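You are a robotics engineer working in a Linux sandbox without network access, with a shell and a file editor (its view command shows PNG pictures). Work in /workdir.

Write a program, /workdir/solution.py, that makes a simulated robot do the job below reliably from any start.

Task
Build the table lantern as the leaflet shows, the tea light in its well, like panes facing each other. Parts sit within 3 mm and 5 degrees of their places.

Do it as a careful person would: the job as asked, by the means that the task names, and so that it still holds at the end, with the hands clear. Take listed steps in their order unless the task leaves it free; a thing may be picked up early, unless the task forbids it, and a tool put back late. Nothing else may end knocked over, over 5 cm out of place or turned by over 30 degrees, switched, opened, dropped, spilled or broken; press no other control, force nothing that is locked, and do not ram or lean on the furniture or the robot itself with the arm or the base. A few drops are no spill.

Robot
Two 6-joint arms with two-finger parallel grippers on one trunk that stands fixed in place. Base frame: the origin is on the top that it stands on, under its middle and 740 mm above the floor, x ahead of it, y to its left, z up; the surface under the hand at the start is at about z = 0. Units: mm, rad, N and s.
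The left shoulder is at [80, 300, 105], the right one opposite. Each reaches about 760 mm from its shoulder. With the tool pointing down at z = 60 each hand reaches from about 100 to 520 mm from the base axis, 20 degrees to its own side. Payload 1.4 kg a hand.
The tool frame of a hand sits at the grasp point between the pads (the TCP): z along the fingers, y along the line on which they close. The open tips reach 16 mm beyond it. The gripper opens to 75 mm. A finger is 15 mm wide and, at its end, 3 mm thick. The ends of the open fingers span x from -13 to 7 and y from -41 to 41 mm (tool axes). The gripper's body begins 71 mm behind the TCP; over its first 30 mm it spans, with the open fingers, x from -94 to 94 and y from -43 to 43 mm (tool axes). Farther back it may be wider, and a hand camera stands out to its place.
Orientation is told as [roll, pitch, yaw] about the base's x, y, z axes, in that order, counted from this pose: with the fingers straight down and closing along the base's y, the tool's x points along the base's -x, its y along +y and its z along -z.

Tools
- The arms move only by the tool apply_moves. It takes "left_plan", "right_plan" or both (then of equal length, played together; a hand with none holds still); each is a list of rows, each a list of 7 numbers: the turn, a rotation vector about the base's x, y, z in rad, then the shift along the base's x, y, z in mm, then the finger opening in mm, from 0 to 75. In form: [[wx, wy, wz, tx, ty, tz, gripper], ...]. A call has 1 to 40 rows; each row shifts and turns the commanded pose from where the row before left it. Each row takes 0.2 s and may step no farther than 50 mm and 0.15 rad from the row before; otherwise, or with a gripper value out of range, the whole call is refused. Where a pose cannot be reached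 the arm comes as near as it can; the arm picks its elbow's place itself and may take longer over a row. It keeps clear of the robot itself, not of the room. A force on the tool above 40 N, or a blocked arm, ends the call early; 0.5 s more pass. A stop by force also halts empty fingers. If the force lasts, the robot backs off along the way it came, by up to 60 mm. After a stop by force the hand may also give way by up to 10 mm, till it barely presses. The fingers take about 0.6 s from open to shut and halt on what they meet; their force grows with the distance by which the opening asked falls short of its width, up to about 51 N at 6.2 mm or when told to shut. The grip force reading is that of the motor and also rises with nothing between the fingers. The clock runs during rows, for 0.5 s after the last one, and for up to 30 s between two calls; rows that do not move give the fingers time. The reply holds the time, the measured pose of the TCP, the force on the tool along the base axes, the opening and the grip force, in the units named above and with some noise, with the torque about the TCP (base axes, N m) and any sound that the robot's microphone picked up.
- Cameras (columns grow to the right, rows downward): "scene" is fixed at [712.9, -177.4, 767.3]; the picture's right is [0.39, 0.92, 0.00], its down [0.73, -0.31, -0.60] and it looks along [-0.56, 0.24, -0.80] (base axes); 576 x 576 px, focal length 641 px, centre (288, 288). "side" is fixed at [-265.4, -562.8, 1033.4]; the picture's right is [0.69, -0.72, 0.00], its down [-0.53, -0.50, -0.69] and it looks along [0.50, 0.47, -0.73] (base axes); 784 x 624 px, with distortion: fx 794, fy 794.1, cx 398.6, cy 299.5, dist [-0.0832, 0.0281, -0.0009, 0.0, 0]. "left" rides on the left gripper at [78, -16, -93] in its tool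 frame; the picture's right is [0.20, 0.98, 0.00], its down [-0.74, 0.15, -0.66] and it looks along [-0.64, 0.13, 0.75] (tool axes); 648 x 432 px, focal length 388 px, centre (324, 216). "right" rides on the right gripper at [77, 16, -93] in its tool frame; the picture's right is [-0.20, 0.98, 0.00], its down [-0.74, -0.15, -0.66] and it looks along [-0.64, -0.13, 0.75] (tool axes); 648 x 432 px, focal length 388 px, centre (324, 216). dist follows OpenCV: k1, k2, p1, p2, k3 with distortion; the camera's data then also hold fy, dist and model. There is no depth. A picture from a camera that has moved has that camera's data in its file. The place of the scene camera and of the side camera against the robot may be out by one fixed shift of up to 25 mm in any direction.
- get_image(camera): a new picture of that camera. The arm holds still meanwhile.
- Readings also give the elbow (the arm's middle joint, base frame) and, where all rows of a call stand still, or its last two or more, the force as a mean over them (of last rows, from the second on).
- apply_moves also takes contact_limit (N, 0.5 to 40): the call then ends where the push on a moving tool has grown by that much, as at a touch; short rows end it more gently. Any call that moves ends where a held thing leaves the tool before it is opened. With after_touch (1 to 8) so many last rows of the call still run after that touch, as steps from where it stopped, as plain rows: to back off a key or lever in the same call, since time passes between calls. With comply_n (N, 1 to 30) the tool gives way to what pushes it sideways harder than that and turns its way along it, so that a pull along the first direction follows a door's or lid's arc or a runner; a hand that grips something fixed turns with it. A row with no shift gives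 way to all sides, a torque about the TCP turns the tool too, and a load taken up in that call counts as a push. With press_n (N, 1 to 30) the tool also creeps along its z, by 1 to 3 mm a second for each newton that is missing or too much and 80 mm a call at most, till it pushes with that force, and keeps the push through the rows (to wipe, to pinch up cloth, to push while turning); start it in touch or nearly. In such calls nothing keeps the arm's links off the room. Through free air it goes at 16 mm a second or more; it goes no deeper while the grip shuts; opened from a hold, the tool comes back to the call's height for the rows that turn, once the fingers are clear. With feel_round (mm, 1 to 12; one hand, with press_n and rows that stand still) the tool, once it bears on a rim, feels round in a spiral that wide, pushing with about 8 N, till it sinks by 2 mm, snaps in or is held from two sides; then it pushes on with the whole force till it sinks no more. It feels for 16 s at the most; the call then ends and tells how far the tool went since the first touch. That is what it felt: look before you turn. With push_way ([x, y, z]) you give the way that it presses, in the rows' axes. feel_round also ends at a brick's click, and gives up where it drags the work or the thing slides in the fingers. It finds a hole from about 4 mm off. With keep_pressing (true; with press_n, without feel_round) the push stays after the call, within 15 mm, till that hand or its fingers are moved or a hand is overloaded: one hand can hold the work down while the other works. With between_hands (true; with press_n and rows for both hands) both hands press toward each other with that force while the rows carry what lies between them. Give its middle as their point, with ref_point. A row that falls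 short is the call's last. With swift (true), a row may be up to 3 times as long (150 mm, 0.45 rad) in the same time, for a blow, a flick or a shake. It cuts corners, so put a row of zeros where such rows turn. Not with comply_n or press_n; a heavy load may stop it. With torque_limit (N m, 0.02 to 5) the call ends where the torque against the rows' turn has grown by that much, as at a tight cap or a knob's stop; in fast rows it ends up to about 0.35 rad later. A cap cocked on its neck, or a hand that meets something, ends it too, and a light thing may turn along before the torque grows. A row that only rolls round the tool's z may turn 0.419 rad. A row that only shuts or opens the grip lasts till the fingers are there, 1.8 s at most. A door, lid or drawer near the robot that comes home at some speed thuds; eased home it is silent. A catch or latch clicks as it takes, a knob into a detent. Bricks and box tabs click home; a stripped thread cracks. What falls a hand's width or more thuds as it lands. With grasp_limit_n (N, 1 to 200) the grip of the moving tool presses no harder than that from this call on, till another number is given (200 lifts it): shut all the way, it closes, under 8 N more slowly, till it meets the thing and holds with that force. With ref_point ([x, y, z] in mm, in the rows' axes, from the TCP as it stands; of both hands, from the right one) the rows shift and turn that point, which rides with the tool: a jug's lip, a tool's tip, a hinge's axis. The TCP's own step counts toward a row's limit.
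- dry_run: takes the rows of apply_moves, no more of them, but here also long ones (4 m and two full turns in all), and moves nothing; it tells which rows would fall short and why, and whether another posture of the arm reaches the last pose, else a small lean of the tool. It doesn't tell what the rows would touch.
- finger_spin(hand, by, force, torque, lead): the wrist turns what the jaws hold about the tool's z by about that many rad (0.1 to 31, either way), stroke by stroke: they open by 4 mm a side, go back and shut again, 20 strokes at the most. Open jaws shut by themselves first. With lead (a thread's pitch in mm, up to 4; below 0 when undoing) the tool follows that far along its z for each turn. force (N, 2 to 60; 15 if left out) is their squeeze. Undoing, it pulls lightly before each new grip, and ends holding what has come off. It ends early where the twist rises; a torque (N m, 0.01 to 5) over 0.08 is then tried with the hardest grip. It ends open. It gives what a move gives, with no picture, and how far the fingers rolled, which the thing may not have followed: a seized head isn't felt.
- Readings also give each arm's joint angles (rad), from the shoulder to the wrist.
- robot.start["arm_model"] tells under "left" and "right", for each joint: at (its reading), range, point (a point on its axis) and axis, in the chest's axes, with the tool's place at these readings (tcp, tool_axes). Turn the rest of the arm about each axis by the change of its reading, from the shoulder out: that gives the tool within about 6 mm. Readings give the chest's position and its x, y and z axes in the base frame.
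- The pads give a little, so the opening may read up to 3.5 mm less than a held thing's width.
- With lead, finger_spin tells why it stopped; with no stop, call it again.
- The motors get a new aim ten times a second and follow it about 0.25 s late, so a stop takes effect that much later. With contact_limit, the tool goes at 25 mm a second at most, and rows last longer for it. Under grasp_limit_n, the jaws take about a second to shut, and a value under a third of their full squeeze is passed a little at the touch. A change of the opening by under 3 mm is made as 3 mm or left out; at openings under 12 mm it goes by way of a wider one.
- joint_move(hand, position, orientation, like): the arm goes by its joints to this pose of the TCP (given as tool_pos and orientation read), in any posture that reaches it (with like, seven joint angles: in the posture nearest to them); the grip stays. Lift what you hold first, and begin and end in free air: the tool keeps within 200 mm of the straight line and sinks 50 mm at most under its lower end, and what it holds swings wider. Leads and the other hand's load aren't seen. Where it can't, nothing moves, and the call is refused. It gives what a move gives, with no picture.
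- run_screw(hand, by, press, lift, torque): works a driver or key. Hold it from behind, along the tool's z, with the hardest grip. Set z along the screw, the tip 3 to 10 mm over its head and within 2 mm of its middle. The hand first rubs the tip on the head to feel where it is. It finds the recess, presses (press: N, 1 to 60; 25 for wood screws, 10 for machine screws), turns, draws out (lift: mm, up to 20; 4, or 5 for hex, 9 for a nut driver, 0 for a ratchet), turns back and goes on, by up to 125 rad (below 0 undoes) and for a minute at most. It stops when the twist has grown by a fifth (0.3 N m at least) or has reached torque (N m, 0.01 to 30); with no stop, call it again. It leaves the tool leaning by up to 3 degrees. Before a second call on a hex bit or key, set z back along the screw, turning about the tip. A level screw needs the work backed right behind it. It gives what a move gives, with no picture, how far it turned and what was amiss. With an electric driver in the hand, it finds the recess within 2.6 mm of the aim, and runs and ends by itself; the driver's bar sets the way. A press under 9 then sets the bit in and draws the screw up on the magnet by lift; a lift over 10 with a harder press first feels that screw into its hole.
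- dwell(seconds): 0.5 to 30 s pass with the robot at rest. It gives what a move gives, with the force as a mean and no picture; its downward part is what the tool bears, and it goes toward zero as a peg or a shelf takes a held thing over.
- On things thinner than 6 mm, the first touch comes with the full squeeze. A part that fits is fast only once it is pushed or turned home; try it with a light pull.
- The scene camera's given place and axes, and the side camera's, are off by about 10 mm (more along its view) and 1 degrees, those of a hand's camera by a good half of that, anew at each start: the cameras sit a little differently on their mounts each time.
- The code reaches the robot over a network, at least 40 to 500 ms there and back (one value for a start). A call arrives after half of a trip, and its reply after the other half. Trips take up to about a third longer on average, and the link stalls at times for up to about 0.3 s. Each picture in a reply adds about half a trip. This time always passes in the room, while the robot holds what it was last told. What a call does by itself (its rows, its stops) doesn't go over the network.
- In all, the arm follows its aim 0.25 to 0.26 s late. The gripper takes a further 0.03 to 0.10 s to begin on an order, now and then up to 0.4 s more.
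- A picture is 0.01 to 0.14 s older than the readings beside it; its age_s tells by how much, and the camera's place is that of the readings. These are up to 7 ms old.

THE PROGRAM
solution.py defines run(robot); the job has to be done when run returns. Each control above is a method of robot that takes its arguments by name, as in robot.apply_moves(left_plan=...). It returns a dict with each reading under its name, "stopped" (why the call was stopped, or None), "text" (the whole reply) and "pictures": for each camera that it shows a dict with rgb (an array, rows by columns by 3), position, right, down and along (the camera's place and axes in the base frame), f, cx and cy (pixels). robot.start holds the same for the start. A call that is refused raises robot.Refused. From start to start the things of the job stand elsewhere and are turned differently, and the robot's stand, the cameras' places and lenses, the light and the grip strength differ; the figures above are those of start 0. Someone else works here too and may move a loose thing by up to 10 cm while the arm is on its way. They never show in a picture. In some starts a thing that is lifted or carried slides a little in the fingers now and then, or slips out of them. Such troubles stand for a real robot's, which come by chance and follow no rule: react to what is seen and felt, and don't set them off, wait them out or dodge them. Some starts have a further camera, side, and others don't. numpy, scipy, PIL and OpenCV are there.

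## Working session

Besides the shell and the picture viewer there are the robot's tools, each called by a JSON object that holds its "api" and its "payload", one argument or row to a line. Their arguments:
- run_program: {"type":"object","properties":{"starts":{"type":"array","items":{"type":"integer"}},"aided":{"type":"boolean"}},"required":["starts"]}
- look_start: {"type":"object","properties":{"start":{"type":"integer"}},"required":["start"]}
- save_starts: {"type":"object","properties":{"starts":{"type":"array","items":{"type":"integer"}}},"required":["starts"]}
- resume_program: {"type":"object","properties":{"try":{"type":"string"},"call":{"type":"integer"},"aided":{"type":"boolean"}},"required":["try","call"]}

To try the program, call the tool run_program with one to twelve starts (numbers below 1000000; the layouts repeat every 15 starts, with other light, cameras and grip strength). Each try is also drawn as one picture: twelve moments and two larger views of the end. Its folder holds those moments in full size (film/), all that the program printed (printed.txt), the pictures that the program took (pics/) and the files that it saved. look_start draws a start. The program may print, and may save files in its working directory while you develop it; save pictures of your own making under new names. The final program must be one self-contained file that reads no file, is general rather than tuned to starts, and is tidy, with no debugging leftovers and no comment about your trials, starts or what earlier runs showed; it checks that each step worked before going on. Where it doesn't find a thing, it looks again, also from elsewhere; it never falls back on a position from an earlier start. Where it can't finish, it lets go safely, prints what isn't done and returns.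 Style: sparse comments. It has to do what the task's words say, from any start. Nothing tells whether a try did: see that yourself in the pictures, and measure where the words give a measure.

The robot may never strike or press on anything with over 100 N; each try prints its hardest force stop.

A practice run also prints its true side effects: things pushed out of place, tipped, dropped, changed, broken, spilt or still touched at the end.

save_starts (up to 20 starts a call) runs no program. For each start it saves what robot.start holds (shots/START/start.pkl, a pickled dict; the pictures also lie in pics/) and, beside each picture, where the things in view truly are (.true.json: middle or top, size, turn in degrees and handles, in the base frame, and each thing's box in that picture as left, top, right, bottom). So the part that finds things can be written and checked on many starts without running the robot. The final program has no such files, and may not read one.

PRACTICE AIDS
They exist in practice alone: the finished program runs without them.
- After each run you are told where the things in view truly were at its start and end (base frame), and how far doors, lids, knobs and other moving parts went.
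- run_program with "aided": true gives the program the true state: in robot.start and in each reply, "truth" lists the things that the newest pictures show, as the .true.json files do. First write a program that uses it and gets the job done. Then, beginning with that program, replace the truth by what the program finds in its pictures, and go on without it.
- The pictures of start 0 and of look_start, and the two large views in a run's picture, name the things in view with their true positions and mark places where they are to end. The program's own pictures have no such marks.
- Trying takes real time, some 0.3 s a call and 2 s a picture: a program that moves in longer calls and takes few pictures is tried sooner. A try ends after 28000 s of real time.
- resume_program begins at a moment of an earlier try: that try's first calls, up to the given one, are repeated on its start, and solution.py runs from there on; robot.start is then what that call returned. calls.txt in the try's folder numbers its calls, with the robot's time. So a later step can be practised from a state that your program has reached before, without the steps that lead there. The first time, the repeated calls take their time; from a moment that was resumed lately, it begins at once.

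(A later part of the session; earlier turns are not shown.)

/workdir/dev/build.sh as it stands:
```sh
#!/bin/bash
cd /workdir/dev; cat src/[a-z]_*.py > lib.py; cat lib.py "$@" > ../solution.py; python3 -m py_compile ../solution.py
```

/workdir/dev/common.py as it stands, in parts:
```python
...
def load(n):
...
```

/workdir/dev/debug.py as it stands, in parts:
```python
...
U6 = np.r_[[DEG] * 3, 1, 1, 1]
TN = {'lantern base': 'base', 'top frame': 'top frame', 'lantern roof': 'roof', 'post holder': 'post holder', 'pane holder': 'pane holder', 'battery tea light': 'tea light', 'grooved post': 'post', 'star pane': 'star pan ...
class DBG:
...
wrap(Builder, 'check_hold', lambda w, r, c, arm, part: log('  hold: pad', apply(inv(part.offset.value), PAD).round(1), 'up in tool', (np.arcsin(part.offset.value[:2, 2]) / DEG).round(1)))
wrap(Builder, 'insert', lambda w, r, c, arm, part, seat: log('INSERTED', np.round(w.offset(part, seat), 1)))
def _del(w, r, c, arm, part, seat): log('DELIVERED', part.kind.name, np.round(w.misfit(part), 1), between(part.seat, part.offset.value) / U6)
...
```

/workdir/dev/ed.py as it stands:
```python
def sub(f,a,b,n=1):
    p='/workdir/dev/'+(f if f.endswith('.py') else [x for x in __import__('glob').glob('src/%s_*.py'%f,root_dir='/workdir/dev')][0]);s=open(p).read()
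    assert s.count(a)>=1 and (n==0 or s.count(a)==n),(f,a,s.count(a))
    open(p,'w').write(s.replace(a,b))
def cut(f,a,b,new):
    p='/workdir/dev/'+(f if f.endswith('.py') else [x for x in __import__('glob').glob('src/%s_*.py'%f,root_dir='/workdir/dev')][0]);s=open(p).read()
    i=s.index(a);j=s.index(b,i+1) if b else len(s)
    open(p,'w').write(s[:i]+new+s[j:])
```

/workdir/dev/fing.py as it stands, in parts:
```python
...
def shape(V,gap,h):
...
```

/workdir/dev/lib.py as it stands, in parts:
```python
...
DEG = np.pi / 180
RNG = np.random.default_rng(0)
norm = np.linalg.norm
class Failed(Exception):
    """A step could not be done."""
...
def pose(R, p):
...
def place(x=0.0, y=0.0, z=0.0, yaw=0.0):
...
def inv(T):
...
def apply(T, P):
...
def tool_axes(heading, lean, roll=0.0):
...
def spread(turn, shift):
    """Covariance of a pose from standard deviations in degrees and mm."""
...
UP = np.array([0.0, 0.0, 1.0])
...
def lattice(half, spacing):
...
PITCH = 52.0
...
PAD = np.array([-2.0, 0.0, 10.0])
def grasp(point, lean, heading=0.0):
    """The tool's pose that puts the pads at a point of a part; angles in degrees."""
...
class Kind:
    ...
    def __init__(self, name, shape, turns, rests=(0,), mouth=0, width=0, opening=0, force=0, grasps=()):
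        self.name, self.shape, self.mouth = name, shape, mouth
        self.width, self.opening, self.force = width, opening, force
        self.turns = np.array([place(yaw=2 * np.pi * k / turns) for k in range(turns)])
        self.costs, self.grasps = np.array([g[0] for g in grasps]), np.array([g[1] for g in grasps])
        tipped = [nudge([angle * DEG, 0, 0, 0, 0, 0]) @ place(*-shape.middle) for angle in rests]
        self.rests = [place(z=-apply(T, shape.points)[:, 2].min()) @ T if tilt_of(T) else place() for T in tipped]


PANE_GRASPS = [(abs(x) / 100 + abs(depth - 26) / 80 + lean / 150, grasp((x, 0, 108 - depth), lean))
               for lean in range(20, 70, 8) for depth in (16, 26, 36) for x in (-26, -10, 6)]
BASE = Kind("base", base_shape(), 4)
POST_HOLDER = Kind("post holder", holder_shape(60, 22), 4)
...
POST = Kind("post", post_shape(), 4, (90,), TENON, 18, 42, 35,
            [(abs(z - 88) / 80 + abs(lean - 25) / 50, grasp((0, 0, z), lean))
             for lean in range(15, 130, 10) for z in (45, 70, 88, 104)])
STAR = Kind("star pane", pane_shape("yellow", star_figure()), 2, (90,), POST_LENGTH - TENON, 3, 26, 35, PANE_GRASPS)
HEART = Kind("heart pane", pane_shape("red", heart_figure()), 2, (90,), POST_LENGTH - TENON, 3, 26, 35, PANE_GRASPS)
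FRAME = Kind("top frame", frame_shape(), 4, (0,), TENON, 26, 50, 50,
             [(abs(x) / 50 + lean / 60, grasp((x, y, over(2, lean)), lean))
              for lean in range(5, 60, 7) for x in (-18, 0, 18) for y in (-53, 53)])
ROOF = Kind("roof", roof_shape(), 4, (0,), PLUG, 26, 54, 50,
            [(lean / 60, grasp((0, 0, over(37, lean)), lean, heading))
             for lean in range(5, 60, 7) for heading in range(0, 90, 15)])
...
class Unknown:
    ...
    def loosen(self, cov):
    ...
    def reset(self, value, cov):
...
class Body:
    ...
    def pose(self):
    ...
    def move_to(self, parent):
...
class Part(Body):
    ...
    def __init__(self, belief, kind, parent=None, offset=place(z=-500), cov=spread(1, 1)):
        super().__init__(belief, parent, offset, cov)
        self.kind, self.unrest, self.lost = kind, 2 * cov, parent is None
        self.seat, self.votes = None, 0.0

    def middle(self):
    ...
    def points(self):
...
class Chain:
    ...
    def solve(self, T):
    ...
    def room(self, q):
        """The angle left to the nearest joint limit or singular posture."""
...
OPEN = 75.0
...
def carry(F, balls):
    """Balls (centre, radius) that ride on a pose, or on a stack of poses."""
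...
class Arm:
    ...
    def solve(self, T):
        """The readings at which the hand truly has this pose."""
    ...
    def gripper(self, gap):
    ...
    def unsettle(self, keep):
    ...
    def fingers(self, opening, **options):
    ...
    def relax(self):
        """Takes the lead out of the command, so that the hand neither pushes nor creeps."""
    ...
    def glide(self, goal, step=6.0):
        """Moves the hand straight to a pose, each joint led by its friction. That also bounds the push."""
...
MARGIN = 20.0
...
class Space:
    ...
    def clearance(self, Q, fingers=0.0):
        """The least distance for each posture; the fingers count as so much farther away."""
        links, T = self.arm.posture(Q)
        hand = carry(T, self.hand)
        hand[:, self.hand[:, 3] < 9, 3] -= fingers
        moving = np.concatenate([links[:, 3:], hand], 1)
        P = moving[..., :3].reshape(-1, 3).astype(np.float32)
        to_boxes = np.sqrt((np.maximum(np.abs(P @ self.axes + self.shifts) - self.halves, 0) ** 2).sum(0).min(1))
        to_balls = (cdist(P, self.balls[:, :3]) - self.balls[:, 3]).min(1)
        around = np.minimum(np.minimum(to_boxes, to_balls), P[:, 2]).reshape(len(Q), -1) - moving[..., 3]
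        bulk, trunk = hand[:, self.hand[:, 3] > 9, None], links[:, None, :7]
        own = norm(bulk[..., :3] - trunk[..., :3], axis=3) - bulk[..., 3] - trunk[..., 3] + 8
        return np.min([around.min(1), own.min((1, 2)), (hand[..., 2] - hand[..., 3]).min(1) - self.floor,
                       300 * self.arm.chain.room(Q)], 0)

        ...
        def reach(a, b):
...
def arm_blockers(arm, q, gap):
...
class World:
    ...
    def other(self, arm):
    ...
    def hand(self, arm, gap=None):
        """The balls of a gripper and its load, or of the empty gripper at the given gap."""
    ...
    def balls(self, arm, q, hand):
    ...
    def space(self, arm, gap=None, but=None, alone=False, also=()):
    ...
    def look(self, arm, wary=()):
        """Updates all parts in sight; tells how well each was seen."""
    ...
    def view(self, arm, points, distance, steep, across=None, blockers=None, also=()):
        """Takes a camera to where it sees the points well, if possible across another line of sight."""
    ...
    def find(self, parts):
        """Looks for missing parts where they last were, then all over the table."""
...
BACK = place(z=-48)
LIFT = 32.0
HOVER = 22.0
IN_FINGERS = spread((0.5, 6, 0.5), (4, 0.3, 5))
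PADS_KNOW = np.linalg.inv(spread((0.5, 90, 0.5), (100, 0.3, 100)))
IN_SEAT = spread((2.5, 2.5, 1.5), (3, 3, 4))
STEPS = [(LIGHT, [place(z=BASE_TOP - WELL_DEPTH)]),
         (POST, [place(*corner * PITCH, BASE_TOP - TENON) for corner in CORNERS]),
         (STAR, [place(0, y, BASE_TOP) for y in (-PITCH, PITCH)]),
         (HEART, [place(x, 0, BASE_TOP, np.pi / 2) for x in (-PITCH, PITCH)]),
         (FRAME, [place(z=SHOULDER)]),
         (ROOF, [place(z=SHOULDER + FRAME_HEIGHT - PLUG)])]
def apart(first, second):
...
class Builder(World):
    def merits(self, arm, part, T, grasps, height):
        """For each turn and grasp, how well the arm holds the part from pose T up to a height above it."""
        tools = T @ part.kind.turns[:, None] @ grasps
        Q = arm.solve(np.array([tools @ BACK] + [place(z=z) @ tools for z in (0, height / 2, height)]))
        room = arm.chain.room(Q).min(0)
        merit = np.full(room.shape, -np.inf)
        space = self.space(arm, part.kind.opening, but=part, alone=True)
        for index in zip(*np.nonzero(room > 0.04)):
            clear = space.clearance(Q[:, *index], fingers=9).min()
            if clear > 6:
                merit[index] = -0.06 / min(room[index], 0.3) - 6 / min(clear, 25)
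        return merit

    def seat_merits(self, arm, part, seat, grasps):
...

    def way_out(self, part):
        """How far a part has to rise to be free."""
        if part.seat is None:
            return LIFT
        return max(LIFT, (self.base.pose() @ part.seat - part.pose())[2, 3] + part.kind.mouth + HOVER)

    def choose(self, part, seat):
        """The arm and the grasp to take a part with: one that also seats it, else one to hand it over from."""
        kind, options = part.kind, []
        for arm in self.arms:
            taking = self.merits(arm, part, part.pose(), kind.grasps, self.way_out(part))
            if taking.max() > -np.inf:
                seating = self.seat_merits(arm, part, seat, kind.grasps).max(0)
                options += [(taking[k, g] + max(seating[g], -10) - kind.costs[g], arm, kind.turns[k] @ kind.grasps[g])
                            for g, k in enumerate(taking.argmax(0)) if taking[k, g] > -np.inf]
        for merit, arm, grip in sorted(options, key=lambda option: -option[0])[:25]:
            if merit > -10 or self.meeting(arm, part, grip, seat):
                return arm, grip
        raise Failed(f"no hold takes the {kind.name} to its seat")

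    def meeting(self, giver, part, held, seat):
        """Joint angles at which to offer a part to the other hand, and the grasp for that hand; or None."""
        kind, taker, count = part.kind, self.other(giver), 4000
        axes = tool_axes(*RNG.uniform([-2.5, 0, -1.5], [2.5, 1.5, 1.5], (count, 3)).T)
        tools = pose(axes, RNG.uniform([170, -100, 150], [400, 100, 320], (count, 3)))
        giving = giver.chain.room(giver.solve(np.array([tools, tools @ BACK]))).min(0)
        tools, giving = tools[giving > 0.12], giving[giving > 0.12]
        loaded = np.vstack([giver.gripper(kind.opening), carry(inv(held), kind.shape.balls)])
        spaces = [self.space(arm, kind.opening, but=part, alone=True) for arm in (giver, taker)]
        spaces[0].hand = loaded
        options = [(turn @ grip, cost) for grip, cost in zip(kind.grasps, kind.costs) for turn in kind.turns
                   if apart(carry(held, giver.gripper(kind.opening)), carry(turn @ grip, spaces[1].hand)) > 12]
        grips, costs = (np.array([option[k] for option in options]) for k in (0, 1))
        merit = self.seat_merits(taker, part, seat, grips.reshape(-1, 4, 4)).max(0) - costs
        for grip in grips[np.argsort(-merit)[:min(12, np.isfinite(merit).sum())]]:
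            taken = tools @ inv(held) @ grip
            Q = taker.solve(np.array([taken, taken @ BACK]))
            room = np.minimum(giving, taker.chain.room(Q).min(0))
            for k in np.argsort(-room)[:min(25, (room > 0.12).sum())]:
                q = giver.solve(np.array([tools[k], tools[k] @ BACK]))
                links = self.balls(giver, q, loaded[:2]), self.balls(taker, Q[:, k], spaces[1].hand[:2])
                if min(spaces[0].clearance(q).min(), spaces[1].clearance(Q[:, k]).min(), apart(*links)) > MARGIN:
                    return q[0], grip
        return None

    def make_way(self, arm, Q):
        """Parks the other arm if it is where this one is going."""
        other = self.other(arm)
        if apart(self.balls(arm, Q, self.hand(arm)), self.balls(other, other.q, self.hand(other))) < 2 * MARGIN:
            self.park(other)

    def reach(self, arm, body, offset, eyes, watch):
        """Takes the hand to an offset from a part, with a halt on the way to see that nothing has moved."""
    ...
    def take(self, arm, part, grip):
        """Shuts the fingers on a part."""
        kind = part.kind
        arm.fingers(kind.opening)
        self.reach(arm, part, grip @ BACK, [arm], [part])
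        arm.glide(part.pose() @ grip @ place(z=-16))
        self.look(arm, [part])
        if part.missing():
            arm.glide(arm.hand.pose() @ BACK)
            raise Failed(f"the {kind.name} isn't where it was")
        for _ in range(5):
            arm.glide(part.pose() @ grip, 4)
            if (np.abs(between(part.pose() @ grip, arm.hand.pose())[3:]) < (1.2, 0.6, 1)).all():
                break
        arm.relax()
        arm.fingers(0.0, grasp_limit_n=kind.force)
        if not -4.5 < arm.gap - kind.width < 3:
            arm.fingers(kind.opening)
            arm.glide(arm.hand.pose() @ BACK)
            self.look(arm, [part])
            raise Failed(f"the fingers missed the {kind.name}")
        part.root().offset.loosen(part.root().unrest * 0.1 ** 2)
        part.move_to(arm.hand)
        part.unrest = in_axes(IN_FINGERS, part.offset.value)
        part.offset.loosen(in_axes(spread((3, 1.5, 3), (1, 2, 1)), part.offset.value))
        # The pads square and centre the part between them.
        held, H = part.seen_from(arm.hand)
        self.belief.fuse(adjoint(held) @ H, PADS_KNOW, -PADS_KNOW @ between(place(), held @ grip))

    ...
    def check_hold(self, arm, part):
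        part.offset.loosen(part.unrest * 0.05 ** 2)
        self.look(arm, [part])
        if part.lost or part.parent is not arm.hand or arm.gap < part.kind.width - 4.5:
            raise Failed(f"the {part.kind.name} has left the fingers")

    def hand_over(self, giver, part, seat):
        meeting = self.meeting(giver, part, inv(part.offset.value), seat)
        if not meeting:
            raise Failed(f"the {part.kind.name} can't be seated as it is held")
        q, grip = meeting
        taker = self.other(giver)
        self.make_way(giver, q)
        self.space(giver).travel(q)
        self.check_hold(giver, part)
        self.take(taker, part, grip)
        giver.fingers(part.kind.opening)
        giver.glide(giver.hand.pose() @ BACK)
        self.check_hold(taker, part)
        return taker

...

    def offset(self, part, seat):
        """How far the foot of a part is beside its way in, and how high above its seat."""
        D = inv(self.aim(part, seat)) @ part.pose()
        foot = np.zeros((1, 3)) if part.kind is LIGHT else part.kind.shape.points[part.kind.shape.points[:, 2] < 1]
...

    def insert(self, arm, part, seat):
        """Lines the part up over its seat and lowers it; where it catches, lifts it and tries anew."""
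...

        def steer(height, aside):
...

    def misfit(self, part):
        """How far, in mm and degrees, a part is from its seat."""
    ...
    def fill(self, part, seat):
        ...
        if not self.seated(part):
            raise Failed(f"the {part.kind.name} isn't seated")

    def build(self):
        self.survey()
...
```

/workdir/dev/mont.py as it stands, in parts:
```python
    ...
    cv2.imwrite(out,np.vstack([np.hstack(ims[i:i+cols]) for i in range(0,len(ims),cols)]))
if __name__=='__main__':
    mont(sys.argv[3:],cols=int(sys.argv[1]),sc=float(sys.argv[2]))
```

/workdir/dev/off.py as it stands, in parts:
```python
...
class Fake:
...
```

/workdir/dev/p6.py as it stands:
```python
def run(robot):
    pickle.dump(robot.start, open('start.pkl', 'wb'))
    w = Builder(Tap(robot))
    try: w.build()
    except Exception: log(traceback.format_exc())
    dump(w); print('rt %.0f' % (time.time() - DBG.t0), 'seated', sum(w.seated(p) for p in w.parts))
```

View /workdir/dev/v.png

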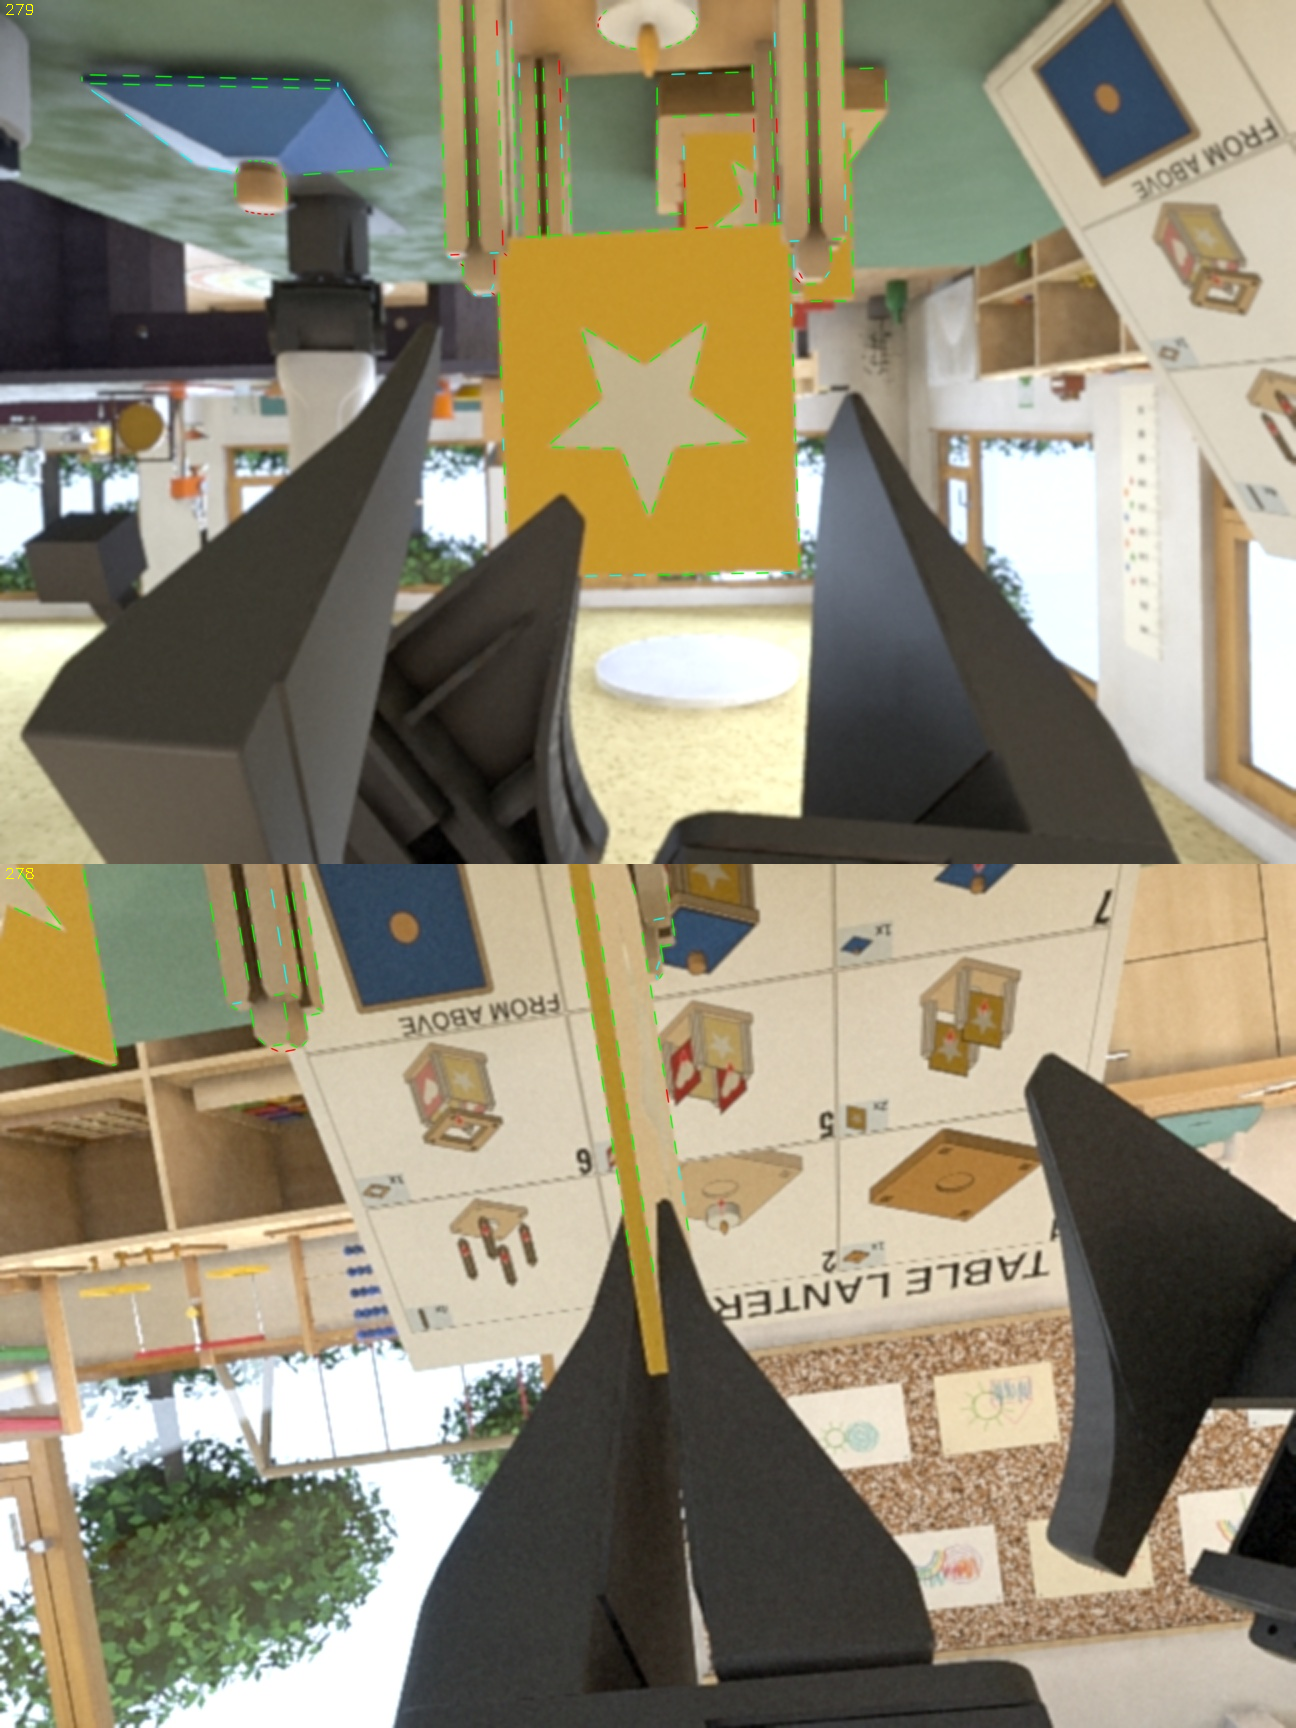

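```bash
cd /workdir/dev && cat > t1.py <<'E'
from ed import *
cut('c','PANE_GRASPS = ','BASE = Kind','''PANE_GRASPS = [(abs(x) / 150 + abs(depth - 24) / 60 + lean / 150, grasp((x, 0, 108 - depth), lean))
               for lean in range(12, 66, 6) for depth in (12, 18, 26) for x in (-24, -10, 4, 16, 27)
               if (49 + x) * np.cos(lean * DEG) - (13 + depth) * np.sin(lean * DEG) > 14]
''')
sub('j','''        space = self.space(arm, part.kind.opening, but=part, alone=True)
        for index''','''        space = self.space(arm, part.kind.opening, but=part, alone=True)
        space.hand = np.vstack([space.hand, arm.gripper(part.kind.width)])
        for index''')
E
python3 t1.py; ./build.sh debug.py p6.py; cat common.py; cat > feas.py <<'E'
exec(open('/workdir/dev/off.py').read())
def truth_world(n):
    start,truth=load(n);w=Builder(Fake(start));w.floor=-50.
    for a in w.arms:
        x,y,_=a.chain.foot;a.q=a.solve(pose(tool_axes(np.sign(y)*.4,.4),[x+290,1.4*y,240]))
    for t in truth:
        k=TN.get(t['name'])
        for p in w.parts[:6]:
            if p.kind.name==k:
                p.offset.value=place(*t['centre'][:2],0,(t['yaw']+90)*DEG);p.lost=False
    for t in truth:
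        if t['name'] in('star pane','heart pane'):
            min(w.parts[10:],key=lambda p:norm(p.middle()-t['centre'])).kind=STAR if 'star' in t['name'] else HEART
    w.find([])
    return w
if __name__=='__main__':
  log=lambda *a:0
  for n in map(int,sys.argv[1:]):
    w=truth_world(n);out=[];t0=time.time()
    def fill(part,seat):
        try:
            arm,grip=w.choose(part,seat);m=w.seat_merits(arm,part,seat,grip).max()
            d=lambda g:'%d,%d/%d'%(apply(g,PAD)[0]*np.sign(g[0,2]),apply(g,PAD)[2],np.arccos(-g[2,2])/DEG+.1)
            s='%s %s %s'%(part.kind.name[:3],arm.side[0],d(grip))
            if m==-np.inf:
                q,g=w.meeting(arm,part,grip,seat);s+=' >> '+d(g);m=w.seat_merits(w.other(arm),part,seat,g).max()
            out.append(s+' %.1f'%m)
        except (Failed,TypeError) as e: out.append('**FAIL '+part.kind.name)
        part.parent=w.base;part.offset.value=part.seat=seat
    w.fill=fill;w.survey=lambda:0;w.park=lambda a:0
    w.build();print(n,'%.0fs'%(time.time()-t0),' | '.join(out),flush=True)
E
(python3 feas.py 0 1 2 3 4 5 6 > /tmp/f1 2>&1 &  python3 feas.py 7 8 9 10 11 12 13 14 > /tmp/f2 2>&1; wait; cat /tmp/f1 /tmp/f2)
```

```text
import pickle,json,glob,numpy as np
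def load(n):
    s=pickle.load(open(f'/workdir/shots/{n}/start.pkl','rb'))
    th={}
    for f in glob.glob(f'/workdir/shots/{n}/pics/*.true.json'):
        for t in json.load(open(f))['things']:
            th[(t['name'],tuple(t['centre']))]=t
    return s,list(th.values())
0 1s tea r 0,12/10 -0.8 | pos l 0,88/35 -0.4 | pos l 0,88/25 -0.4 | pos l 0,88/25 -0.4 | pos l 0,88/25 -0.4 | **FAIL star pane | sta l 16,96/54 -1.0 | hea r 16,82/36 -0.5 | hea r 4,82/30 -0.6 | top l -53,10/26 -0.5 | roo r 0,45/26 -0.5
1 2s tea l 0,12/10 -0.8 | pos l 0,88/25 -0.4 | pos l 0,88/25 -0.4 | pos l 0,88/25 -0.4 | pos l 0,88/25 -0.4 | **FAIL star pane | **FAIL star pane | hea r 16,82/36 -0.5 | hea r 16,90/36 -0.5 | top l -53,10/19 -0.5 | roo l 0,45/26 -0.5
2 1s tea r 0,12/10 -0.8 | pos l 0,88/25 -0.4 | pos l 0,88/25 -0.4 | pos l 0,88/25 -0.4 | pos l 0,88/25 -0.4 | sta r 16,90/42 -0.6 | sta r 16,90/36 -0.5 | **FAIL heart pane | hea r 27,82/48 -0.8 | top r 53,10/19 -0.6 | roo l 0,45/26 -0.5
3 1s tea l 0,12/10 -0.8 | pos l 0,88/25 -0.4 | pos l 0,88/25 -0.4 | pos l 0,88/25 -0.4 | pos l 0,88/25 -0.4 | sta r 27,90/54 -1.0 | sta r 16,96/42 -0.5 | hea r 27,90/54 -0.8 | hea r 16,82/36 -0.6 | top l 0,10/26 -0.5 | roo l 0,45/26 -0.5
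4 1s tea r 0,12/10 -0.8 | pos l 0,88/45 -0.5 | pos l 0,88/25 -0.4 | pos l 0,88/25 -0.4 | pos l 0,88/25 -0.4 | sta r 27,96/54 -0.6 | sta r 16,90/36 -0.6 | **FAIL heart pane | hea r 27,82/42 -0.6 | top l 53,10/26 -0.5 | roo l 0,46/33 -0.4
5 1s tea r 0,12/10 -0.8 | pos l 0,88/25 -0.4 | pos l 0,88/25 -0.4 | pos l 0,88/25 -0.4 | pos l 0,88/25 -0.4 | sta r 16,96/42 -0.5 | sta r 16,90/36 -0.5 | hea r 27,90/54 -1.0 | hea r 27,82/42 -0.6 | top l 0,10/26 -0.5 | roo r 0,45/26 -0.5
6 1s tea l 0,12/10 -0.8 | pos l 0,88/25 -0.5 | pos l 0,88/25 -0.4 | pos l 0,88/25 -0.4 | pos l 0,88/25 -0.4 | sta r 27,96/60 -1.1 | sta r 27,90/48 -0.6 | hea r 27,82/42 -0.6 | hea r 16,90/36 -0.5 | top l -53,10/26 -0.5 | roo r 0,45/26 -0.5
7 1s tea r 0,12/10 -0.8 | pos l 0,88/25 -0.4 | pos l 0,88/25 -0.4 | pos l 0,88/25 -0.4 | pos l 0,88/25 -0.4 | sta r 16,96/48 -0.7 | sta r 16,90/36 -0.5 | **FAIL heart pane | hea r 27,82/48 -0.8 | top l 0,10/19 -0.6 | roo l 0,46/33 -0.4
8 1s tea r 0,12/10 -0.8 | pos l 0,88/35 -0.4 | pos l 0,88/25 -0.4 | pos l 0,88/25 -0.4 | pos l 0,88/25 -0.4 | **FAIL star pane | sta r 27,90/48 -0.6 | hea r 27,82/48 -0.6 | hea r 16,82/36 -0.5 | top l -53,10/26 -0.5 | roo l 0,46/33 -0.4
9 1s tea r 0,12/10 -0.8 | pos l 0,88/35 -0.4 | pos l 0,88/25 -0.4 | pos l 0,88/25 -0.4 | pos l 0,88/25 -0.4 | sta r 27,96/54 -0.6 | sta r 16,90/36 -0.5 | hea r 27,90/54 -1.0 | hea r 27,82/42 -0.6 | top l 53,10/26 -0.5 | roo r 0,45/26 -0.5
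10 1s tea r 0,12/10 -0.8 | pos l 0,88/35 -0.4 | pos l 0,88/25 -0.4 | pos l 0,88/25 -0.4 | pos l 0,88/25 -0.4 | sta r 27,96/60 -1.0 | sta r 16,96/42 -0.6 | hea r 27,90/48 -0.8 | hea r 16,82/36 -0.6 | top r -53,10/26 -0.5 | roo r 0,46/33 -0.4
11 2s tea l 0,12/10 -0.8 | pos l 0,88/25 -0.5 | pos l 0,88/25 -0.4 | pos l 0,88/25 -0.4 | pos l 0,88/25 -0.4 | **FAIL star pane | sta r 16,90/42 -0.7 | **FAIL heart pane | hea r 27,82/42 -0.6 | top l -53,10/26 -0.5 | roo l 0,45/26 -0.5
12 1s tea l 0,12/10 -0.8 | pos l 0,88/25 -0.6 | pos l 0,88/25 -0.4 | pos l 0,88/25 -0.4 | pos l 0,88/25 -0.4 | sta r 27,96/60 -1.0 | sta r 16,96/42 -0.6 | hea r 16,96/48 -0.7 | hea r 16,82/36 -0.6 | top r -53,10/26 -0.5 | roo l 0,45/26 -0.5
13 1s tea l 0,12/10 -0.8 | pos l 0,88/25 -0.5 | pos l 0,88/25 -0.4 | pos l 0,88/25 -0.4 | pos l 0,88/25 -0.4 | sta r 27,96/60 -1.0 | sta r 16,96/42 -0.5 | hea r 27,90/54 -0.9 | hea r 16,82/36 -0.6 | top r -53,10/26 -0.5 | roo l 0,45/26 -0.5
14 1s tea r 0,12/10 -0.8 | pos l 0,88/45 -0.4 | pos l 0,88/25 -0.4 | pos l 0,88/25 -0.4 | pos l 0,88/25 -0.4 | sta r 27,96/54 -0.6 | sta r 16,96/42 -0.5 | hea r 27,90/54 -0.7 | hea r 16,82/36 -0.6 | top r -53,10/26 -0.5 | roo l 0,46/33 -0.4
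```

```bash
cd /workdir/dev && cat > t1.py <<'E'
from ed import *
cut('c','PANE_GRASPS = ','BASE = Kind','''PANE_GRASPS = [(abs(x) / 150 + abs(depth - 24) / 60 + lean / 150, grasp((x, 0, 108 - depth), lean))
               for lean in range(18, 90, 6) for depth in (13, 19, 27, 42) for x in (-32, -18, -6, 5, 16, 27)]
''')
sub('g','self.hand[:, 3] < 9, 3]','self.hand[:, 3] < 6, 3]')
E
python3 t1.py; ./build.sh debug.py p6.py; 
(python3 feas.py 0 1 2 3 4 5 6 > /tmp/f1 2>&1 &  python3 feas.py 7 8 9 10 11 12 13 14 > /tmp/f2 2>&1; wait; cat /tmp/f1 /tmp/f2) | sed 's/| pos [^|]*//g'; python3 - <<'E'
exec(open('/workdir/dev/feas.py').read().split("if __name__")[0])
w=truth_world(3)
for a in w.arms: print(a.chain.low,a.chain.high,a.chain.foot,a.chain.lengths,a.chain.shoulder,a.chain.reach)
E
```

```text
0 3s tea r 0,12/10 -0.8 | **FAIL star pane | sta l 16,95/54 -1.0 | hea r 16,81/36 -0.6 | hea r 16,89/36 -0.5 | top l -53,10/26 -0.5 | roo r 0,45/26 -0.5
1 3s tea l 0,12/10 -0.8 | **FAIL star pane | **FAIL star pane | hea r 16,81/36 -0.5 | hea r 16,89/36 -0.5 | top l -53,10/19 -0.5 | roo l 0,45/26 -0.5
2 3s tea r 0,12/10 -0.8 | sta r 16,89/42 -0.6 | sta r 16,89/36 -0.5 | **FAIL heart pane | hea r 27,89/48 -0.9 | top r 53,10/19 -0.6 | roo l 0,45/26 -0.5
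3 2s tea l 0,12/10 -0.8 | sta r 27,95/54 -1.2 | sta r 16,95/42 -0.5 | hea r 27,95/54 -0.7 | hea r 16,81/36 -0.6 | top l 0,10/26 -0.5 | roo l 0,45/26 -0.5
4 3s tea r 0,12/10 -0.8 | sta r 27,95/54 -0.7 | sta r 16,95/36 -0.6 | **FAIL heart pane | hea r 16,89/42 -0.6 | top l 53,10/26 -0.5 | roo l 0,46/33 -0.4
5 2s tea r 0,12/10 -0.8 | sta r 16,95/42 -0.5 | sta r 16,89/36 -0.5 | hea r 27,89/54 -1.2 | hea r 27,89/48 -0.6 | top l 0,10/26 -0.5 | roo r 0,45/26 -0.5
6 2s tea l 0,12/10 -0.8 | sta r 27,89/54 -1.7 | sta r 27,89/48 -0.6 | hea r 16,89/42 -0.6 | hea r 16,89/36 -0.5 | top l -53,10/26 -0.5 | roo r 0,45/26 -0.5
7 2s tea r 0,12/10 -0.8 | sta r 16,95/48 -0.7 | sta r 16,89/36 -0.5 | **FAIL heart pane | hea r 27,89/48 -0.8 | top l 0,10/19 -0.6 | roo l 0,46/33 -0.4
8 3s tea r 0,12/10 -0.8 | **FAIL star pane | sta r 27,95/48 -0.6 | hea r 27,89/48 -0.6 | hea r 16,81/36 -0.5 | top l -53,10/26 -0.5 | roo l 0,46/33 -0.4
9 2s tea r 0,12/10 -0.8 | sta r 27,95/54 -0.6 | sta r 16,89/36 -0.6 | hea r 27,89/54 -1.1 | hea r 16,89/42 -0.6 | top l 53,10/26 -0.5 | roo r 0,45/26 -0.5
10 2s tea r 0,12/10 -0.8 | sta r 27,89/54 -1.2 | sta r 16,89/42 -0.6 | hea r 27,89/48 -0.8 | hea r 16,81/36 -0.6 | top r -53,10/26 -0.5 | roo r 0,46/33 -0.4
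11 4s tea l 0,12/10 -0.8 | **FAIL star pane | sta r 16,89/42 -0.7 | **FAIL heart pane | hea r 16,89/42 -0.6 | top l -53,10/26 -0.5 | roo l 0,45/26 -0.5
12 2s tea l 0,12/10 -0.8 | sta r 27,89/54 -1.5 | sta r 16,89/42 -0.7 | hea r 16,95/48 -0.7 | hea r 16,81/36 -0.6 | top r -53,10/26 -0.5 | roo l 0,45/26 -0.5
13 2s tea l 0,12/10 -0.8 | sta r 27,89/54 -1.4 | sta r 16,95/42 -0.5 | hea r 27,95/54 -0.9 | hea r 16,81/36 -0.6 | top r -53,10/26 -0.5 | roo l 0,45/26 -0.5
14 2s tea r 0,12/10 -0.8 | sta r 27,95/54 -0.7 | sta r 16,95/42 -0.5 | hea r 27,95/54 -0.7 | hea r 16,81/36 -0.6 | top r -53,10/26 -0.5 | roo l 0,46/33 -0.4
[-3.02 -1.54 -0.21 -1.3  -1.54 -2.06] [2.58 2.06 2.81 1.78 1.54 2.06] [ 60. 300.   0.] [264.05 252.2   73.97] [ 20.    0.  105.1] [ 44.03   0.   166.35]
[-2.58 -1.54 -0.21 -1.3  -1.54 -2.06] [3.02 2.06 2.81 1.78 1.54 2.06] [  60. -300.    0.] [264.07 252.24  73.99] [ 20.    0.  105.1] [ 44.01   0.03 166.33]
```

```bash
cd /workdir/dev && python3 - <<'E'
exec(open('/workdir/dev/feas.py').read().split("if __name__")[0])
for n in range(15):
    w=truth_world(n);out=[]
    for seat in STEPS[2][1]+STEPS[3][1]:
        s=''
        for a in w.arms:
            for H in (143,131):
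                ok=[]
                for lean in range(10,90,2):
                    g=grasp((20,0,90),lean)
                    tools=w.base.pose()@seat@STAR.turns@g
                    Q=a.solve(np.array([place(z=z)@tools for z in (0,H)]))
                    if a.chain.room(Q).min(0).max()>0.05: ok.append(lean)
                s+=' %2s'%(min(ok) if ok else '--')
            s+=' /' if a is w.arms[0] else ''
        out.append(s)
    print('%2d'%n,' |'.join(out))
E
```

```text
 0  40 38 / -- -- | 34 30 / -- -- | -- -- / 28 26 | -- -- / 34 32
 1  32 30 / -- -- | 28 26 / -- -- | -- -- / 30 28 | -- -- / 34 30
 2  -- -- / 30 28 | 64 54 / 40 38 | 28 26 / 46 42 | 36 32 / 68 64
 3  44 42 / 34 32 | 32 28 / 52 50 | 30 26 / 32 30 | 40 38 / 50 46
 4  58 56 / 32 30 | 38 34 / 48 46 | 36 34 / 36 34 | 56 52 / 56 54
 5  -- -- / 28 26 | 60 52 / 38 34 | 28 26 / 38 34 | 34 32 / 52 50
 6  44 40 / 38 34 | 30 28 / 56 52 | 32 30 / 28 26 | 48 44 / 38 34
 7  66 64 / 34 30 | 46 42 / 44 42 | 28 26 / 46 42 | 38 34 / -- 70
 8  46 42 / 40 36 | 32 28 / 60 58 | 40 36 / 30 28 | 62 58 / 44 40
 9  54 52 / 32 30 | 36 32 / 46 44 | 30 28 / 34 32 | 44 42 / 52 50
10  46 44 / 34 32 | 32 28 / 54 50 | 32 30 / 32 28 | 48 46 / 46 42
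11  42 40 / 40 38 | 30 28 / 62 60 | 34 30 / 40 36 | 48 46 / 58 56
12  46 42 / 36 32 | 32 28 / 54 52 | 32 30 / 30 28 | 48 46 / 44 42
13  44 42 / 34 32 | 32 28 / 54 52 | 28 26 / 34 32 | 38 36 / 52 48
14  56 54 / 32 30 | 36 34 / 48 44 | 36 34 / 32 30 | 56 54 / 48 46
```

```bash
cd /workdir/dev && cat > t1.py <<'E'
from ed import *
sub('c','''for T in tipped]
''','''for T in tipped]

    def fills(self, gap):
        return max(self.width - 4.5, 0.3 * self.width) < gap < self.width + 3
''')
cut('j','IN_SEAT = ','STEPS = ','''IN_SEAT = spread((2.5, 2.5, 1.5), (3, 3, 4))
IN_SOCKET = spread((0.08, 0.08, 1.2), (0.2, 0.2, 0.2))
SLIDES = (0, 5, 10, 16, 24, 34)
''')
cut('j','    def merits','    def way_out','''    def merits(self, arm, part, T, grasps, height, lows=(0,)):
        """For each lowest height, turn and grasp: how well the arm holds the part from there up, above pose T."""
        tools = T @ part.kind.turns[:, None] @ grasps
        merit = np.full((len(lows), *tools.shape[:2]), -np.inf)
        space = self.space(arm, part.kind.opening, but=part, alone=True)
        space.hand = np.vstack([space.hand, arm.gripper(part.kind.width)])
        for k, low in enumerate(lows):
            stages = [place(z=z) @ tools for z in (low, (low + height) / 2, height)]
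            Q = arm.solve(np.array(stages + [stages[0] @ BACK]))
            room = np.minimum(arm.chain.room(Q).min(0), 0.3)
            ease = -0.06 / np.maximum(room, 1e-3) - low / 15
            for index in zip(*np.nonzero((room > 0.01) & (merit.max(0) < ease - 0.25))):
                clear = space.clearance(Q[:, *index], fingers=9).min()
                if clear > 4:
                    merit[k, *index] = ease[index] - 4 / (min(clear, 20) - 3)
        return merit

    def seat_merits(self, arm, part, seat, grasps):
        """Where a post is in the fingers' way, a pane may slide down the last of its grooves by itself."""
        lows = SLIDES if part.kind in (STAR, HEART) else (0,)
        return self.merits(arm, part, self.base.pose() @ seat, grasps, part.kind.mouth + HOVER, lows)

''')
cut('j','    def choose','    def make_way','''    def choose(self, part, seat):
        """The arm and the grasp to take a part with."""
        kind, plans = part.kind, []
        for arm in self.arms:
            merit = self.merits(arm, part, part.pose(), kind.grasps, self.way_out(part))[0] - kind.costs
            usable = np.isfinite(merit.max(0))
            if usable.any():
                holds = kind.turns[merit.argmax(0)] @ kind.grasps
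                plans.append((*self.plan(arm, part, holds[usable], merit.max(0)[usable], seat)[:2], arm))
        merit, grip, arm = max(plans, key=lambda plan: plan[0], default=(-np.inf, None, None))
        if merit == -np.inf:
            raise Failed(f"no hold takes the {kind.name} to its seat")
        return arm, grip

    def plan(self, arm, part, holds, merits, seat):
        """The best way to the seat from one of the holds: its merit, the hold, and the hand-over if it takes one."""
        kind, taker = part.kind, self.other(arm)
        direct = merits + self.seat_merits(arm, part, seat, holds).max((0, 1))
        if direct.max() < merits.max() - HAND_OVER - 0.5:
            onward = self.seat_merits(taker, part, seat, kind.grasps).max((0, 1)) - kind.costs - HAND_OVER
            grips = [(onward[g], turn @ kind.grasps[g]) for g in np.argsort(-onward)[:70] for turn in kind.turns]
            giving = carry(holds, arm.gripper(kind.opening))
            pairs = []
            for merit, grip in grips:
                taking = carry(grip, taker.gripper(kind.opening))
                for h in np.flatnonzero(merits + merit > direct.max()):
                    if (gap := apart(giving[h], taking)) > 8:
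                        pairs.append((merits[h] + merit - 6 / min(gap, 25), holds[h], grip))
            for merit, hold, grip in sorted(pairs, key=lambda pair: -pair[0])[:60:3]:
                if merit > direct.max() and (q := self.meeting(arm, part, hold, grip)) is not None:
                    return merit, hold, (q, grip)
        return direct.max(), holds[direct.argmax()], None

    def meeting(self, giver, part, hold, grip):
        """Joint angles at which to offer a part to the other hand, or None."""
        kind, taker, count = part.kind, self.other(giver), 6000
        axes = tool_axes(*RNG.uniform([-2.5, 0, -1.5], [2.5, 1.5, 1.5], (count, 3)).T)
        tools = pose(axes, RNG.uniform([170, -100, 150], [400, 100, 320], (count, 3)))
        Q = [arm.solve(np.array([T, T @ BACK])) for arm, T in ((giver, tools), (taker, tools @ inv(hold) @ grip))]
        room = np.minimum(giver.chain.room(Q[0]), taker.chain.room(Q[1])).min(0)
        spaces = [self.space(arm, kind.opening, but=part, alone=True) for arm in (giver, taker)]
        spaces[0].hand = np.vstack([spaces[0].hand, carry(inv(hold), kind.shape.balls)])
        for k in np.argsort(-room)[:min(60, (room > 0.12).sum())]:
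            links = [self.balls(space.arm, q[:, k], space.hand[:2]) for space, q in zip(spaces, Q)]
            if min(apart(*links), *(space.clearance(q[:, k]).min() for space, q in zip(spaces, Q))) > MARGIN + 5:
                return Q[0][0, k]
        return None

''')
sub('j','HOVER = 22.0\n','HOVER = 20.0\nHAND_OVER = 0.8\n')
sub('j','if not -4.5 < arm.gap - kind.width < 3:','if not kind.fills(arm.gap):')
sub('j','or arm.gap < part.kind.width - 4.5:','or not part.kind.fills(arm.gap):')
cut('j','    def hand_over','        taker = self.other(giver)\n        self.make_way','''    def hand_over(self, giver, part, q, grip):
''')
cut('j','    def aim','    def offset','''    def guides(self, part, seat):
        """The parts that lead this one into its seat."""
        kind = {STAR: POST, HEART: POST, FRAME: POST, ROOF: FRAME}.get(part.kind)
        return [other for other in self.parts
                if other.kind is kind and other.seat is not None and norm((other.seat - seat)[:2, 3]) < 1.5 * PITCH]

    def aim(self, part, seat):
        """The seat's pose, shifted with the tops of its guides."""
        base = self.base.pose()
        shifts = [(guide.pose() - base @ guide.seat) @ [0, 0, guide.kind.shape.points[:, 2].max(), 1]
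                  for guide in self.guides(part, seat)]
        return place(*np.mean(shifts or [np.zeros(4)], 0)[:2]) @ base @ seat

    def square_posts(self, touched=False):
        """A post gives way while it is touched, and stands square on its shoulders again afterwards."""
        for post in self.parts:
            if post.kind is POST and post.done:
                post.offset.reset(post.seat, IN_SOCKET + touched * spread((0.6, 0.6, 1), 0))

''')
cut('j','    def insert','    def misfit','''    def insert(self, arm, part, seat, low):
        """Lines the part up over its seat and lowers it to a height; where it catches, lifts it and tries anew."""
        eye, mouth = self.other(arm), part.kind.mouth

        def steer(height, aside):
            arm.glide(place(*aside, height) @ self.aim(part, seat) @ inv(part.offset.value), 4)
            return self.offset(part, seat)

        def watch():
            self.square_posts(self.offset(part, seat)[1] < mouth)
            self.look(eye, [self.base, part])
            self.check_hold(arm, part)
            if self.base.lost or self.offset(part, seat)[0] > 20:
                raise Failed(f"the {part.kind.name} isn't over its seat")
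            return self.offset(part, seat)

        start = mouth + 3.5
        for attempt in range(8):
            aside = RNG.normal(0, 0.15 * attempt, 2)
            for k in range(8):
                miss, height = steer(start, aside)
                if k in (0, 2):
                    miss, height = watch()
                if k and miss < 0.9 + norm(aside) and abs(height - start) < 2:
                    break
            stalls = 0
            while stalls < 2 and height > (low + 1.5 if low else -0.5):
                step = 5 if height > mouth - 22 else np.clip((height - low) / 2, 5, 18)
                before, height = height, steer(max(height - step, low or -2.0), aside * (height > mouth - 14))[1]
                stalls = stalls + 1 if before - height < 0.7 else 0
            self.base.offset.loosen(self.base.unrest * 0.1 ** 2)
            arm.unsettle(0.3)
            height = watch()[1]
            if height < low + 1.8 or attempt and height < mouth - 85:
                return
            start = min(height + 8 + 2 * attempt, mouth + 3.5)
        raise Failed(f"the {part.kind.name} doesn't go in")

    def release(self, arm, part, seat):
        arm.relax()
        arm.fingers(part.kind.opening)
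        part.move_to(self.base)
        part.seat, part.unrest = seat, IN_SEAT
        part.offset.loosen(IN_SEAT * 0.2 ** 2 + spread(0, UP * (part.offset.value - seat)[2, 3]))
        part.offset.value[2, 3] = seat[2, 3]
        self.base.offset.loosen(self.base.unrest * 0.05 ** 2)
        arm.glide(arm.hand.pose() @ BACK)
        self.square_posts()

    def deliver(self, arm, part, seat):
        kind = part.kind
        merit, _, meeting = self.plan(arm, part, inv(part.offset.value)[None], np.zeros(1), seat)
        if meeting:
            arm = self.hand_over(arm, part, *meeting)
        eye, grip = self.other(arm), inv(part.offset.value)
        merit = self.seat_merits(arm, part, seat, grip)
        if merit.max() == -np.inf:
            raise Failed(f"the {kind.name} can't be seated as it is held")
        slide, turn, _ = np.unravel_index(merit.argmax(), merit.shape)
        seat = seat @ kind.turns[turn]
        stages = [self.base.pose() @ place(z=z) @ seat for z in (0, kind.mouth, kind.mouth + HOVER)]
        Q = arm.solve(stages @ grip)
        self.make_way(arm, Q)
        self.reach(arm, self.base, place(z=kind.mouth + HOVER) @ seat @ grip, [eye, arm], [self.base, part])
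        foot = apply(stages[1], lattice(kind.shape.points.max(0) * [1, 1, 0] + [0, 0, 6], 25) + UP * 7)
        blockers = self.blockers(part) + arm_blockers(arm, Q[1], arm.gap)
        eye.fingers(OPEN)
        self.view(eye, foot, 200, 30, (stages[1] - arm.camera.pose())[:3, 3], blockers,
                  [self.balls(arm, Q, self.hand(arm)) + [0, 0, 0, 10]])
        for camera in (eye, arm):
            self.look(camera, [self.base, part])
        self.insert(arm, part, seat, SLIDES[slide])
        self.release(arm, part, seat)
        for camera in (arm, eye):
            self.look(camera, [part])

''')
sub('j','''isn't seated")
''','''isn't seated")
        part.done = True
''')
sub('e','self.seat, self.votes = None, 0.0','self.seat, self.done, self.votes = None, False, 0.0')
sub('debug.py',"lambda w, r, c, arm, part, seat: log('INSERTED', np.round(w.offset(part, seat), 1))","lambda w, r, c, arm, part, seat, low: log('INSERTED', np.round(w.offset(part, seat), 1), 'low', low)")
cut('feas.py',"            if m==-np.inf:","        except (Failed","""            _,_,mt=w.plan(arm,part,grip[None],np.zeros(1),seat)
            if mt:
                q,grip=mt;s+=' >> '+d(grip);arm=w.other(arm)
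            m=w.seat_merits(arm,part,seat,grip)
            out.append(s+' %.1f'%m.max()+' DROP%d'%SLIDES[m.max((1,2)).argmax()]*bool(m.max((1,2)).argmax()))
""")
sub('feas.py','(Failed,TypeError)','Failed')
E
python3 t1.py; ./build.sh debug.py p6.py; 
(python3 feas.py 0 1 2 3 4 5 6 > /tmp/f1 2>&1 &  python3 feas.py 7 8 9 10 11 12 13 14 > /tmp/f2 2>&1; wait; cat /tmp/f1 /tmp/f2) | sed 's/| pos [^|]*//g'
```

```text
0 6s tea r 0,12/10 -0.7 | sta r -32,81/48 >> 5,95/42 -0.7 | sta l 16,95/54 -1.0 DROP5 | hea r 16,81/36 -0.5 | hea r 5,81/30 -0.6 | top l -53,10/26 -0.4 | roo r 0,45/26 -0.5
1 7s tea l 0,12/10 -0.7 | sta r -31,81/66 >> 5,89/30 -0.5 | sta r -31,81/60 >> 5,89/36 -0.6 | hea r 16,81/36 -0.5 | hea r 5,81/30 -0.6 | top l -53,10/19 -0.5 | roo l 0,45/26 -0.5
2 5s tea r 0,12/10 -0.7 | sta r 16,89/42 -0.5 | sta r 16,89/36 -0.4 | hea r -31,81/60 >> 5,89/36 -0.6 | hea r 27,89/48 -0.8 | top r 53,10/19 -0.5 | roo l 0,45/26 -0.5
3 4s tea l 0,12/10 -0.7 | sta r 27,95/54 -1.0 | sta r 16,95/42 -0.5 | hea r 27,95/54 -0.7 | hea r 16,81/36 -0.5 | top l 0,10/26 -0.4 | roo l 0,45/26 -0.5
4 5s tea r 0,12/10 -0.7 | sta r 27,95/54 -0.6 | sta r 16,95/36 -0.6 | hea r 16,95/60 -3.0 DROP34 | hea r 16,89/42 -0.6 | top l 53,10/26 -0.5 | roo l 0,46/33 -0.4
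5 4s tea r 0,12/10 -0.7 | sta r 16,95/42 -0.5 | sta r 16,89/36 -0.4 | hea r 27,95/54 -1.0 | hea r 27,89/48 -0.5 | top l 0,10/26 -0.4 | roo r 0,45/26 -0.5
6 4s tea l 0,12/10 -0.7 | sta r 27,95/60 -1.2 DROP5 | sta r 27,95/48 -0.5 | hea r 16,89/42 -0.5 | hea r 16,89/36 -0.4 | top l -53,10/26 -0.4 | roo r 0,45/26 -0.5
7 4s tea r 0,12/10 -0.7 | sta r 16,95/48 -0.6 | sta r 16,89/36 -0.4 | hea r -32,81/54 >> 5,95/42 -0.7 | hea r 27,89/48 -0.7 | top l 0,10/19 -0.5 | roo l 0,46/33 -0.4
8 4s tea r 0,12/10 -0.7 | sta r -31,81/60 >> 5,89/36 -0.6 | sta r 27,95/48 -0.5 | hea r 27,89/48 -0.5 | hea r 16,81/36 -0.5 | top l -53,10/26 -0.4 | roo l 0,46/33 -0.4
9 4s tea r 0,12/10 -0.7 | sta r 27,89/48 -0.7 | sta r 16,89/36 -0.5 | hea r 27,95/54 -0.9 | hea r 16,89/42 -0.5 | top l 53,10/26 -0.4 | roo r 0,45/26 -0.5
10 3s tea r 0,12/10 -0.7 | sta r 27,95/54 -1.1 | sta r 16,89/42 -0.6 | hea r 27,89/48 -0.7 | hea r 16,81/36 -0.5 | top r -53,10/26 -0.4 | roo r 0,46/33 -0.4
11 6s tea l 0,12/10 -0.7 | sta r -31,81/60 >> 5,89/36 -0.6 | sta r 16,89/42 -0.6 | hea r 27,95/60 -2.1 DROP16 | hea r 16,89/42 -0.5 | top l -53,10/26 -0.4 | roo l 0,45/26 -0.5
12 3s tea l 0,12/10 -0.7 | sta r 27,95/60 -1.1 DROP5 | sta r 16,89/42 -0.6 | hea r 16,95/48 -0.7 | hea r 16,81/36 -0.5 | top r -53,10/26 -0.4 | roo l 0,45/26 -0.5
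13 4s tea l 0,12/10 -0.7 | sta r 27,95/60 -1.1 DROP5 | sta r 16,95/42 -0.5 | hea r 27,95/54 -0.8 | hea r 16,81/36 -0.6 | top r -53,10/26 -0.5 | roo l 0,45/26 -0.5
14 2s tea r 0,12/10 -0.7 | sta r 27,95/54 -0.6 | sta r 16,95/42 -0.4 | hea r 27,95/54 -0.6 | hea r 16,81/36 -0.5 | top r -53,10/26 -0.5 | roo l 0,46/33 -0.4
```

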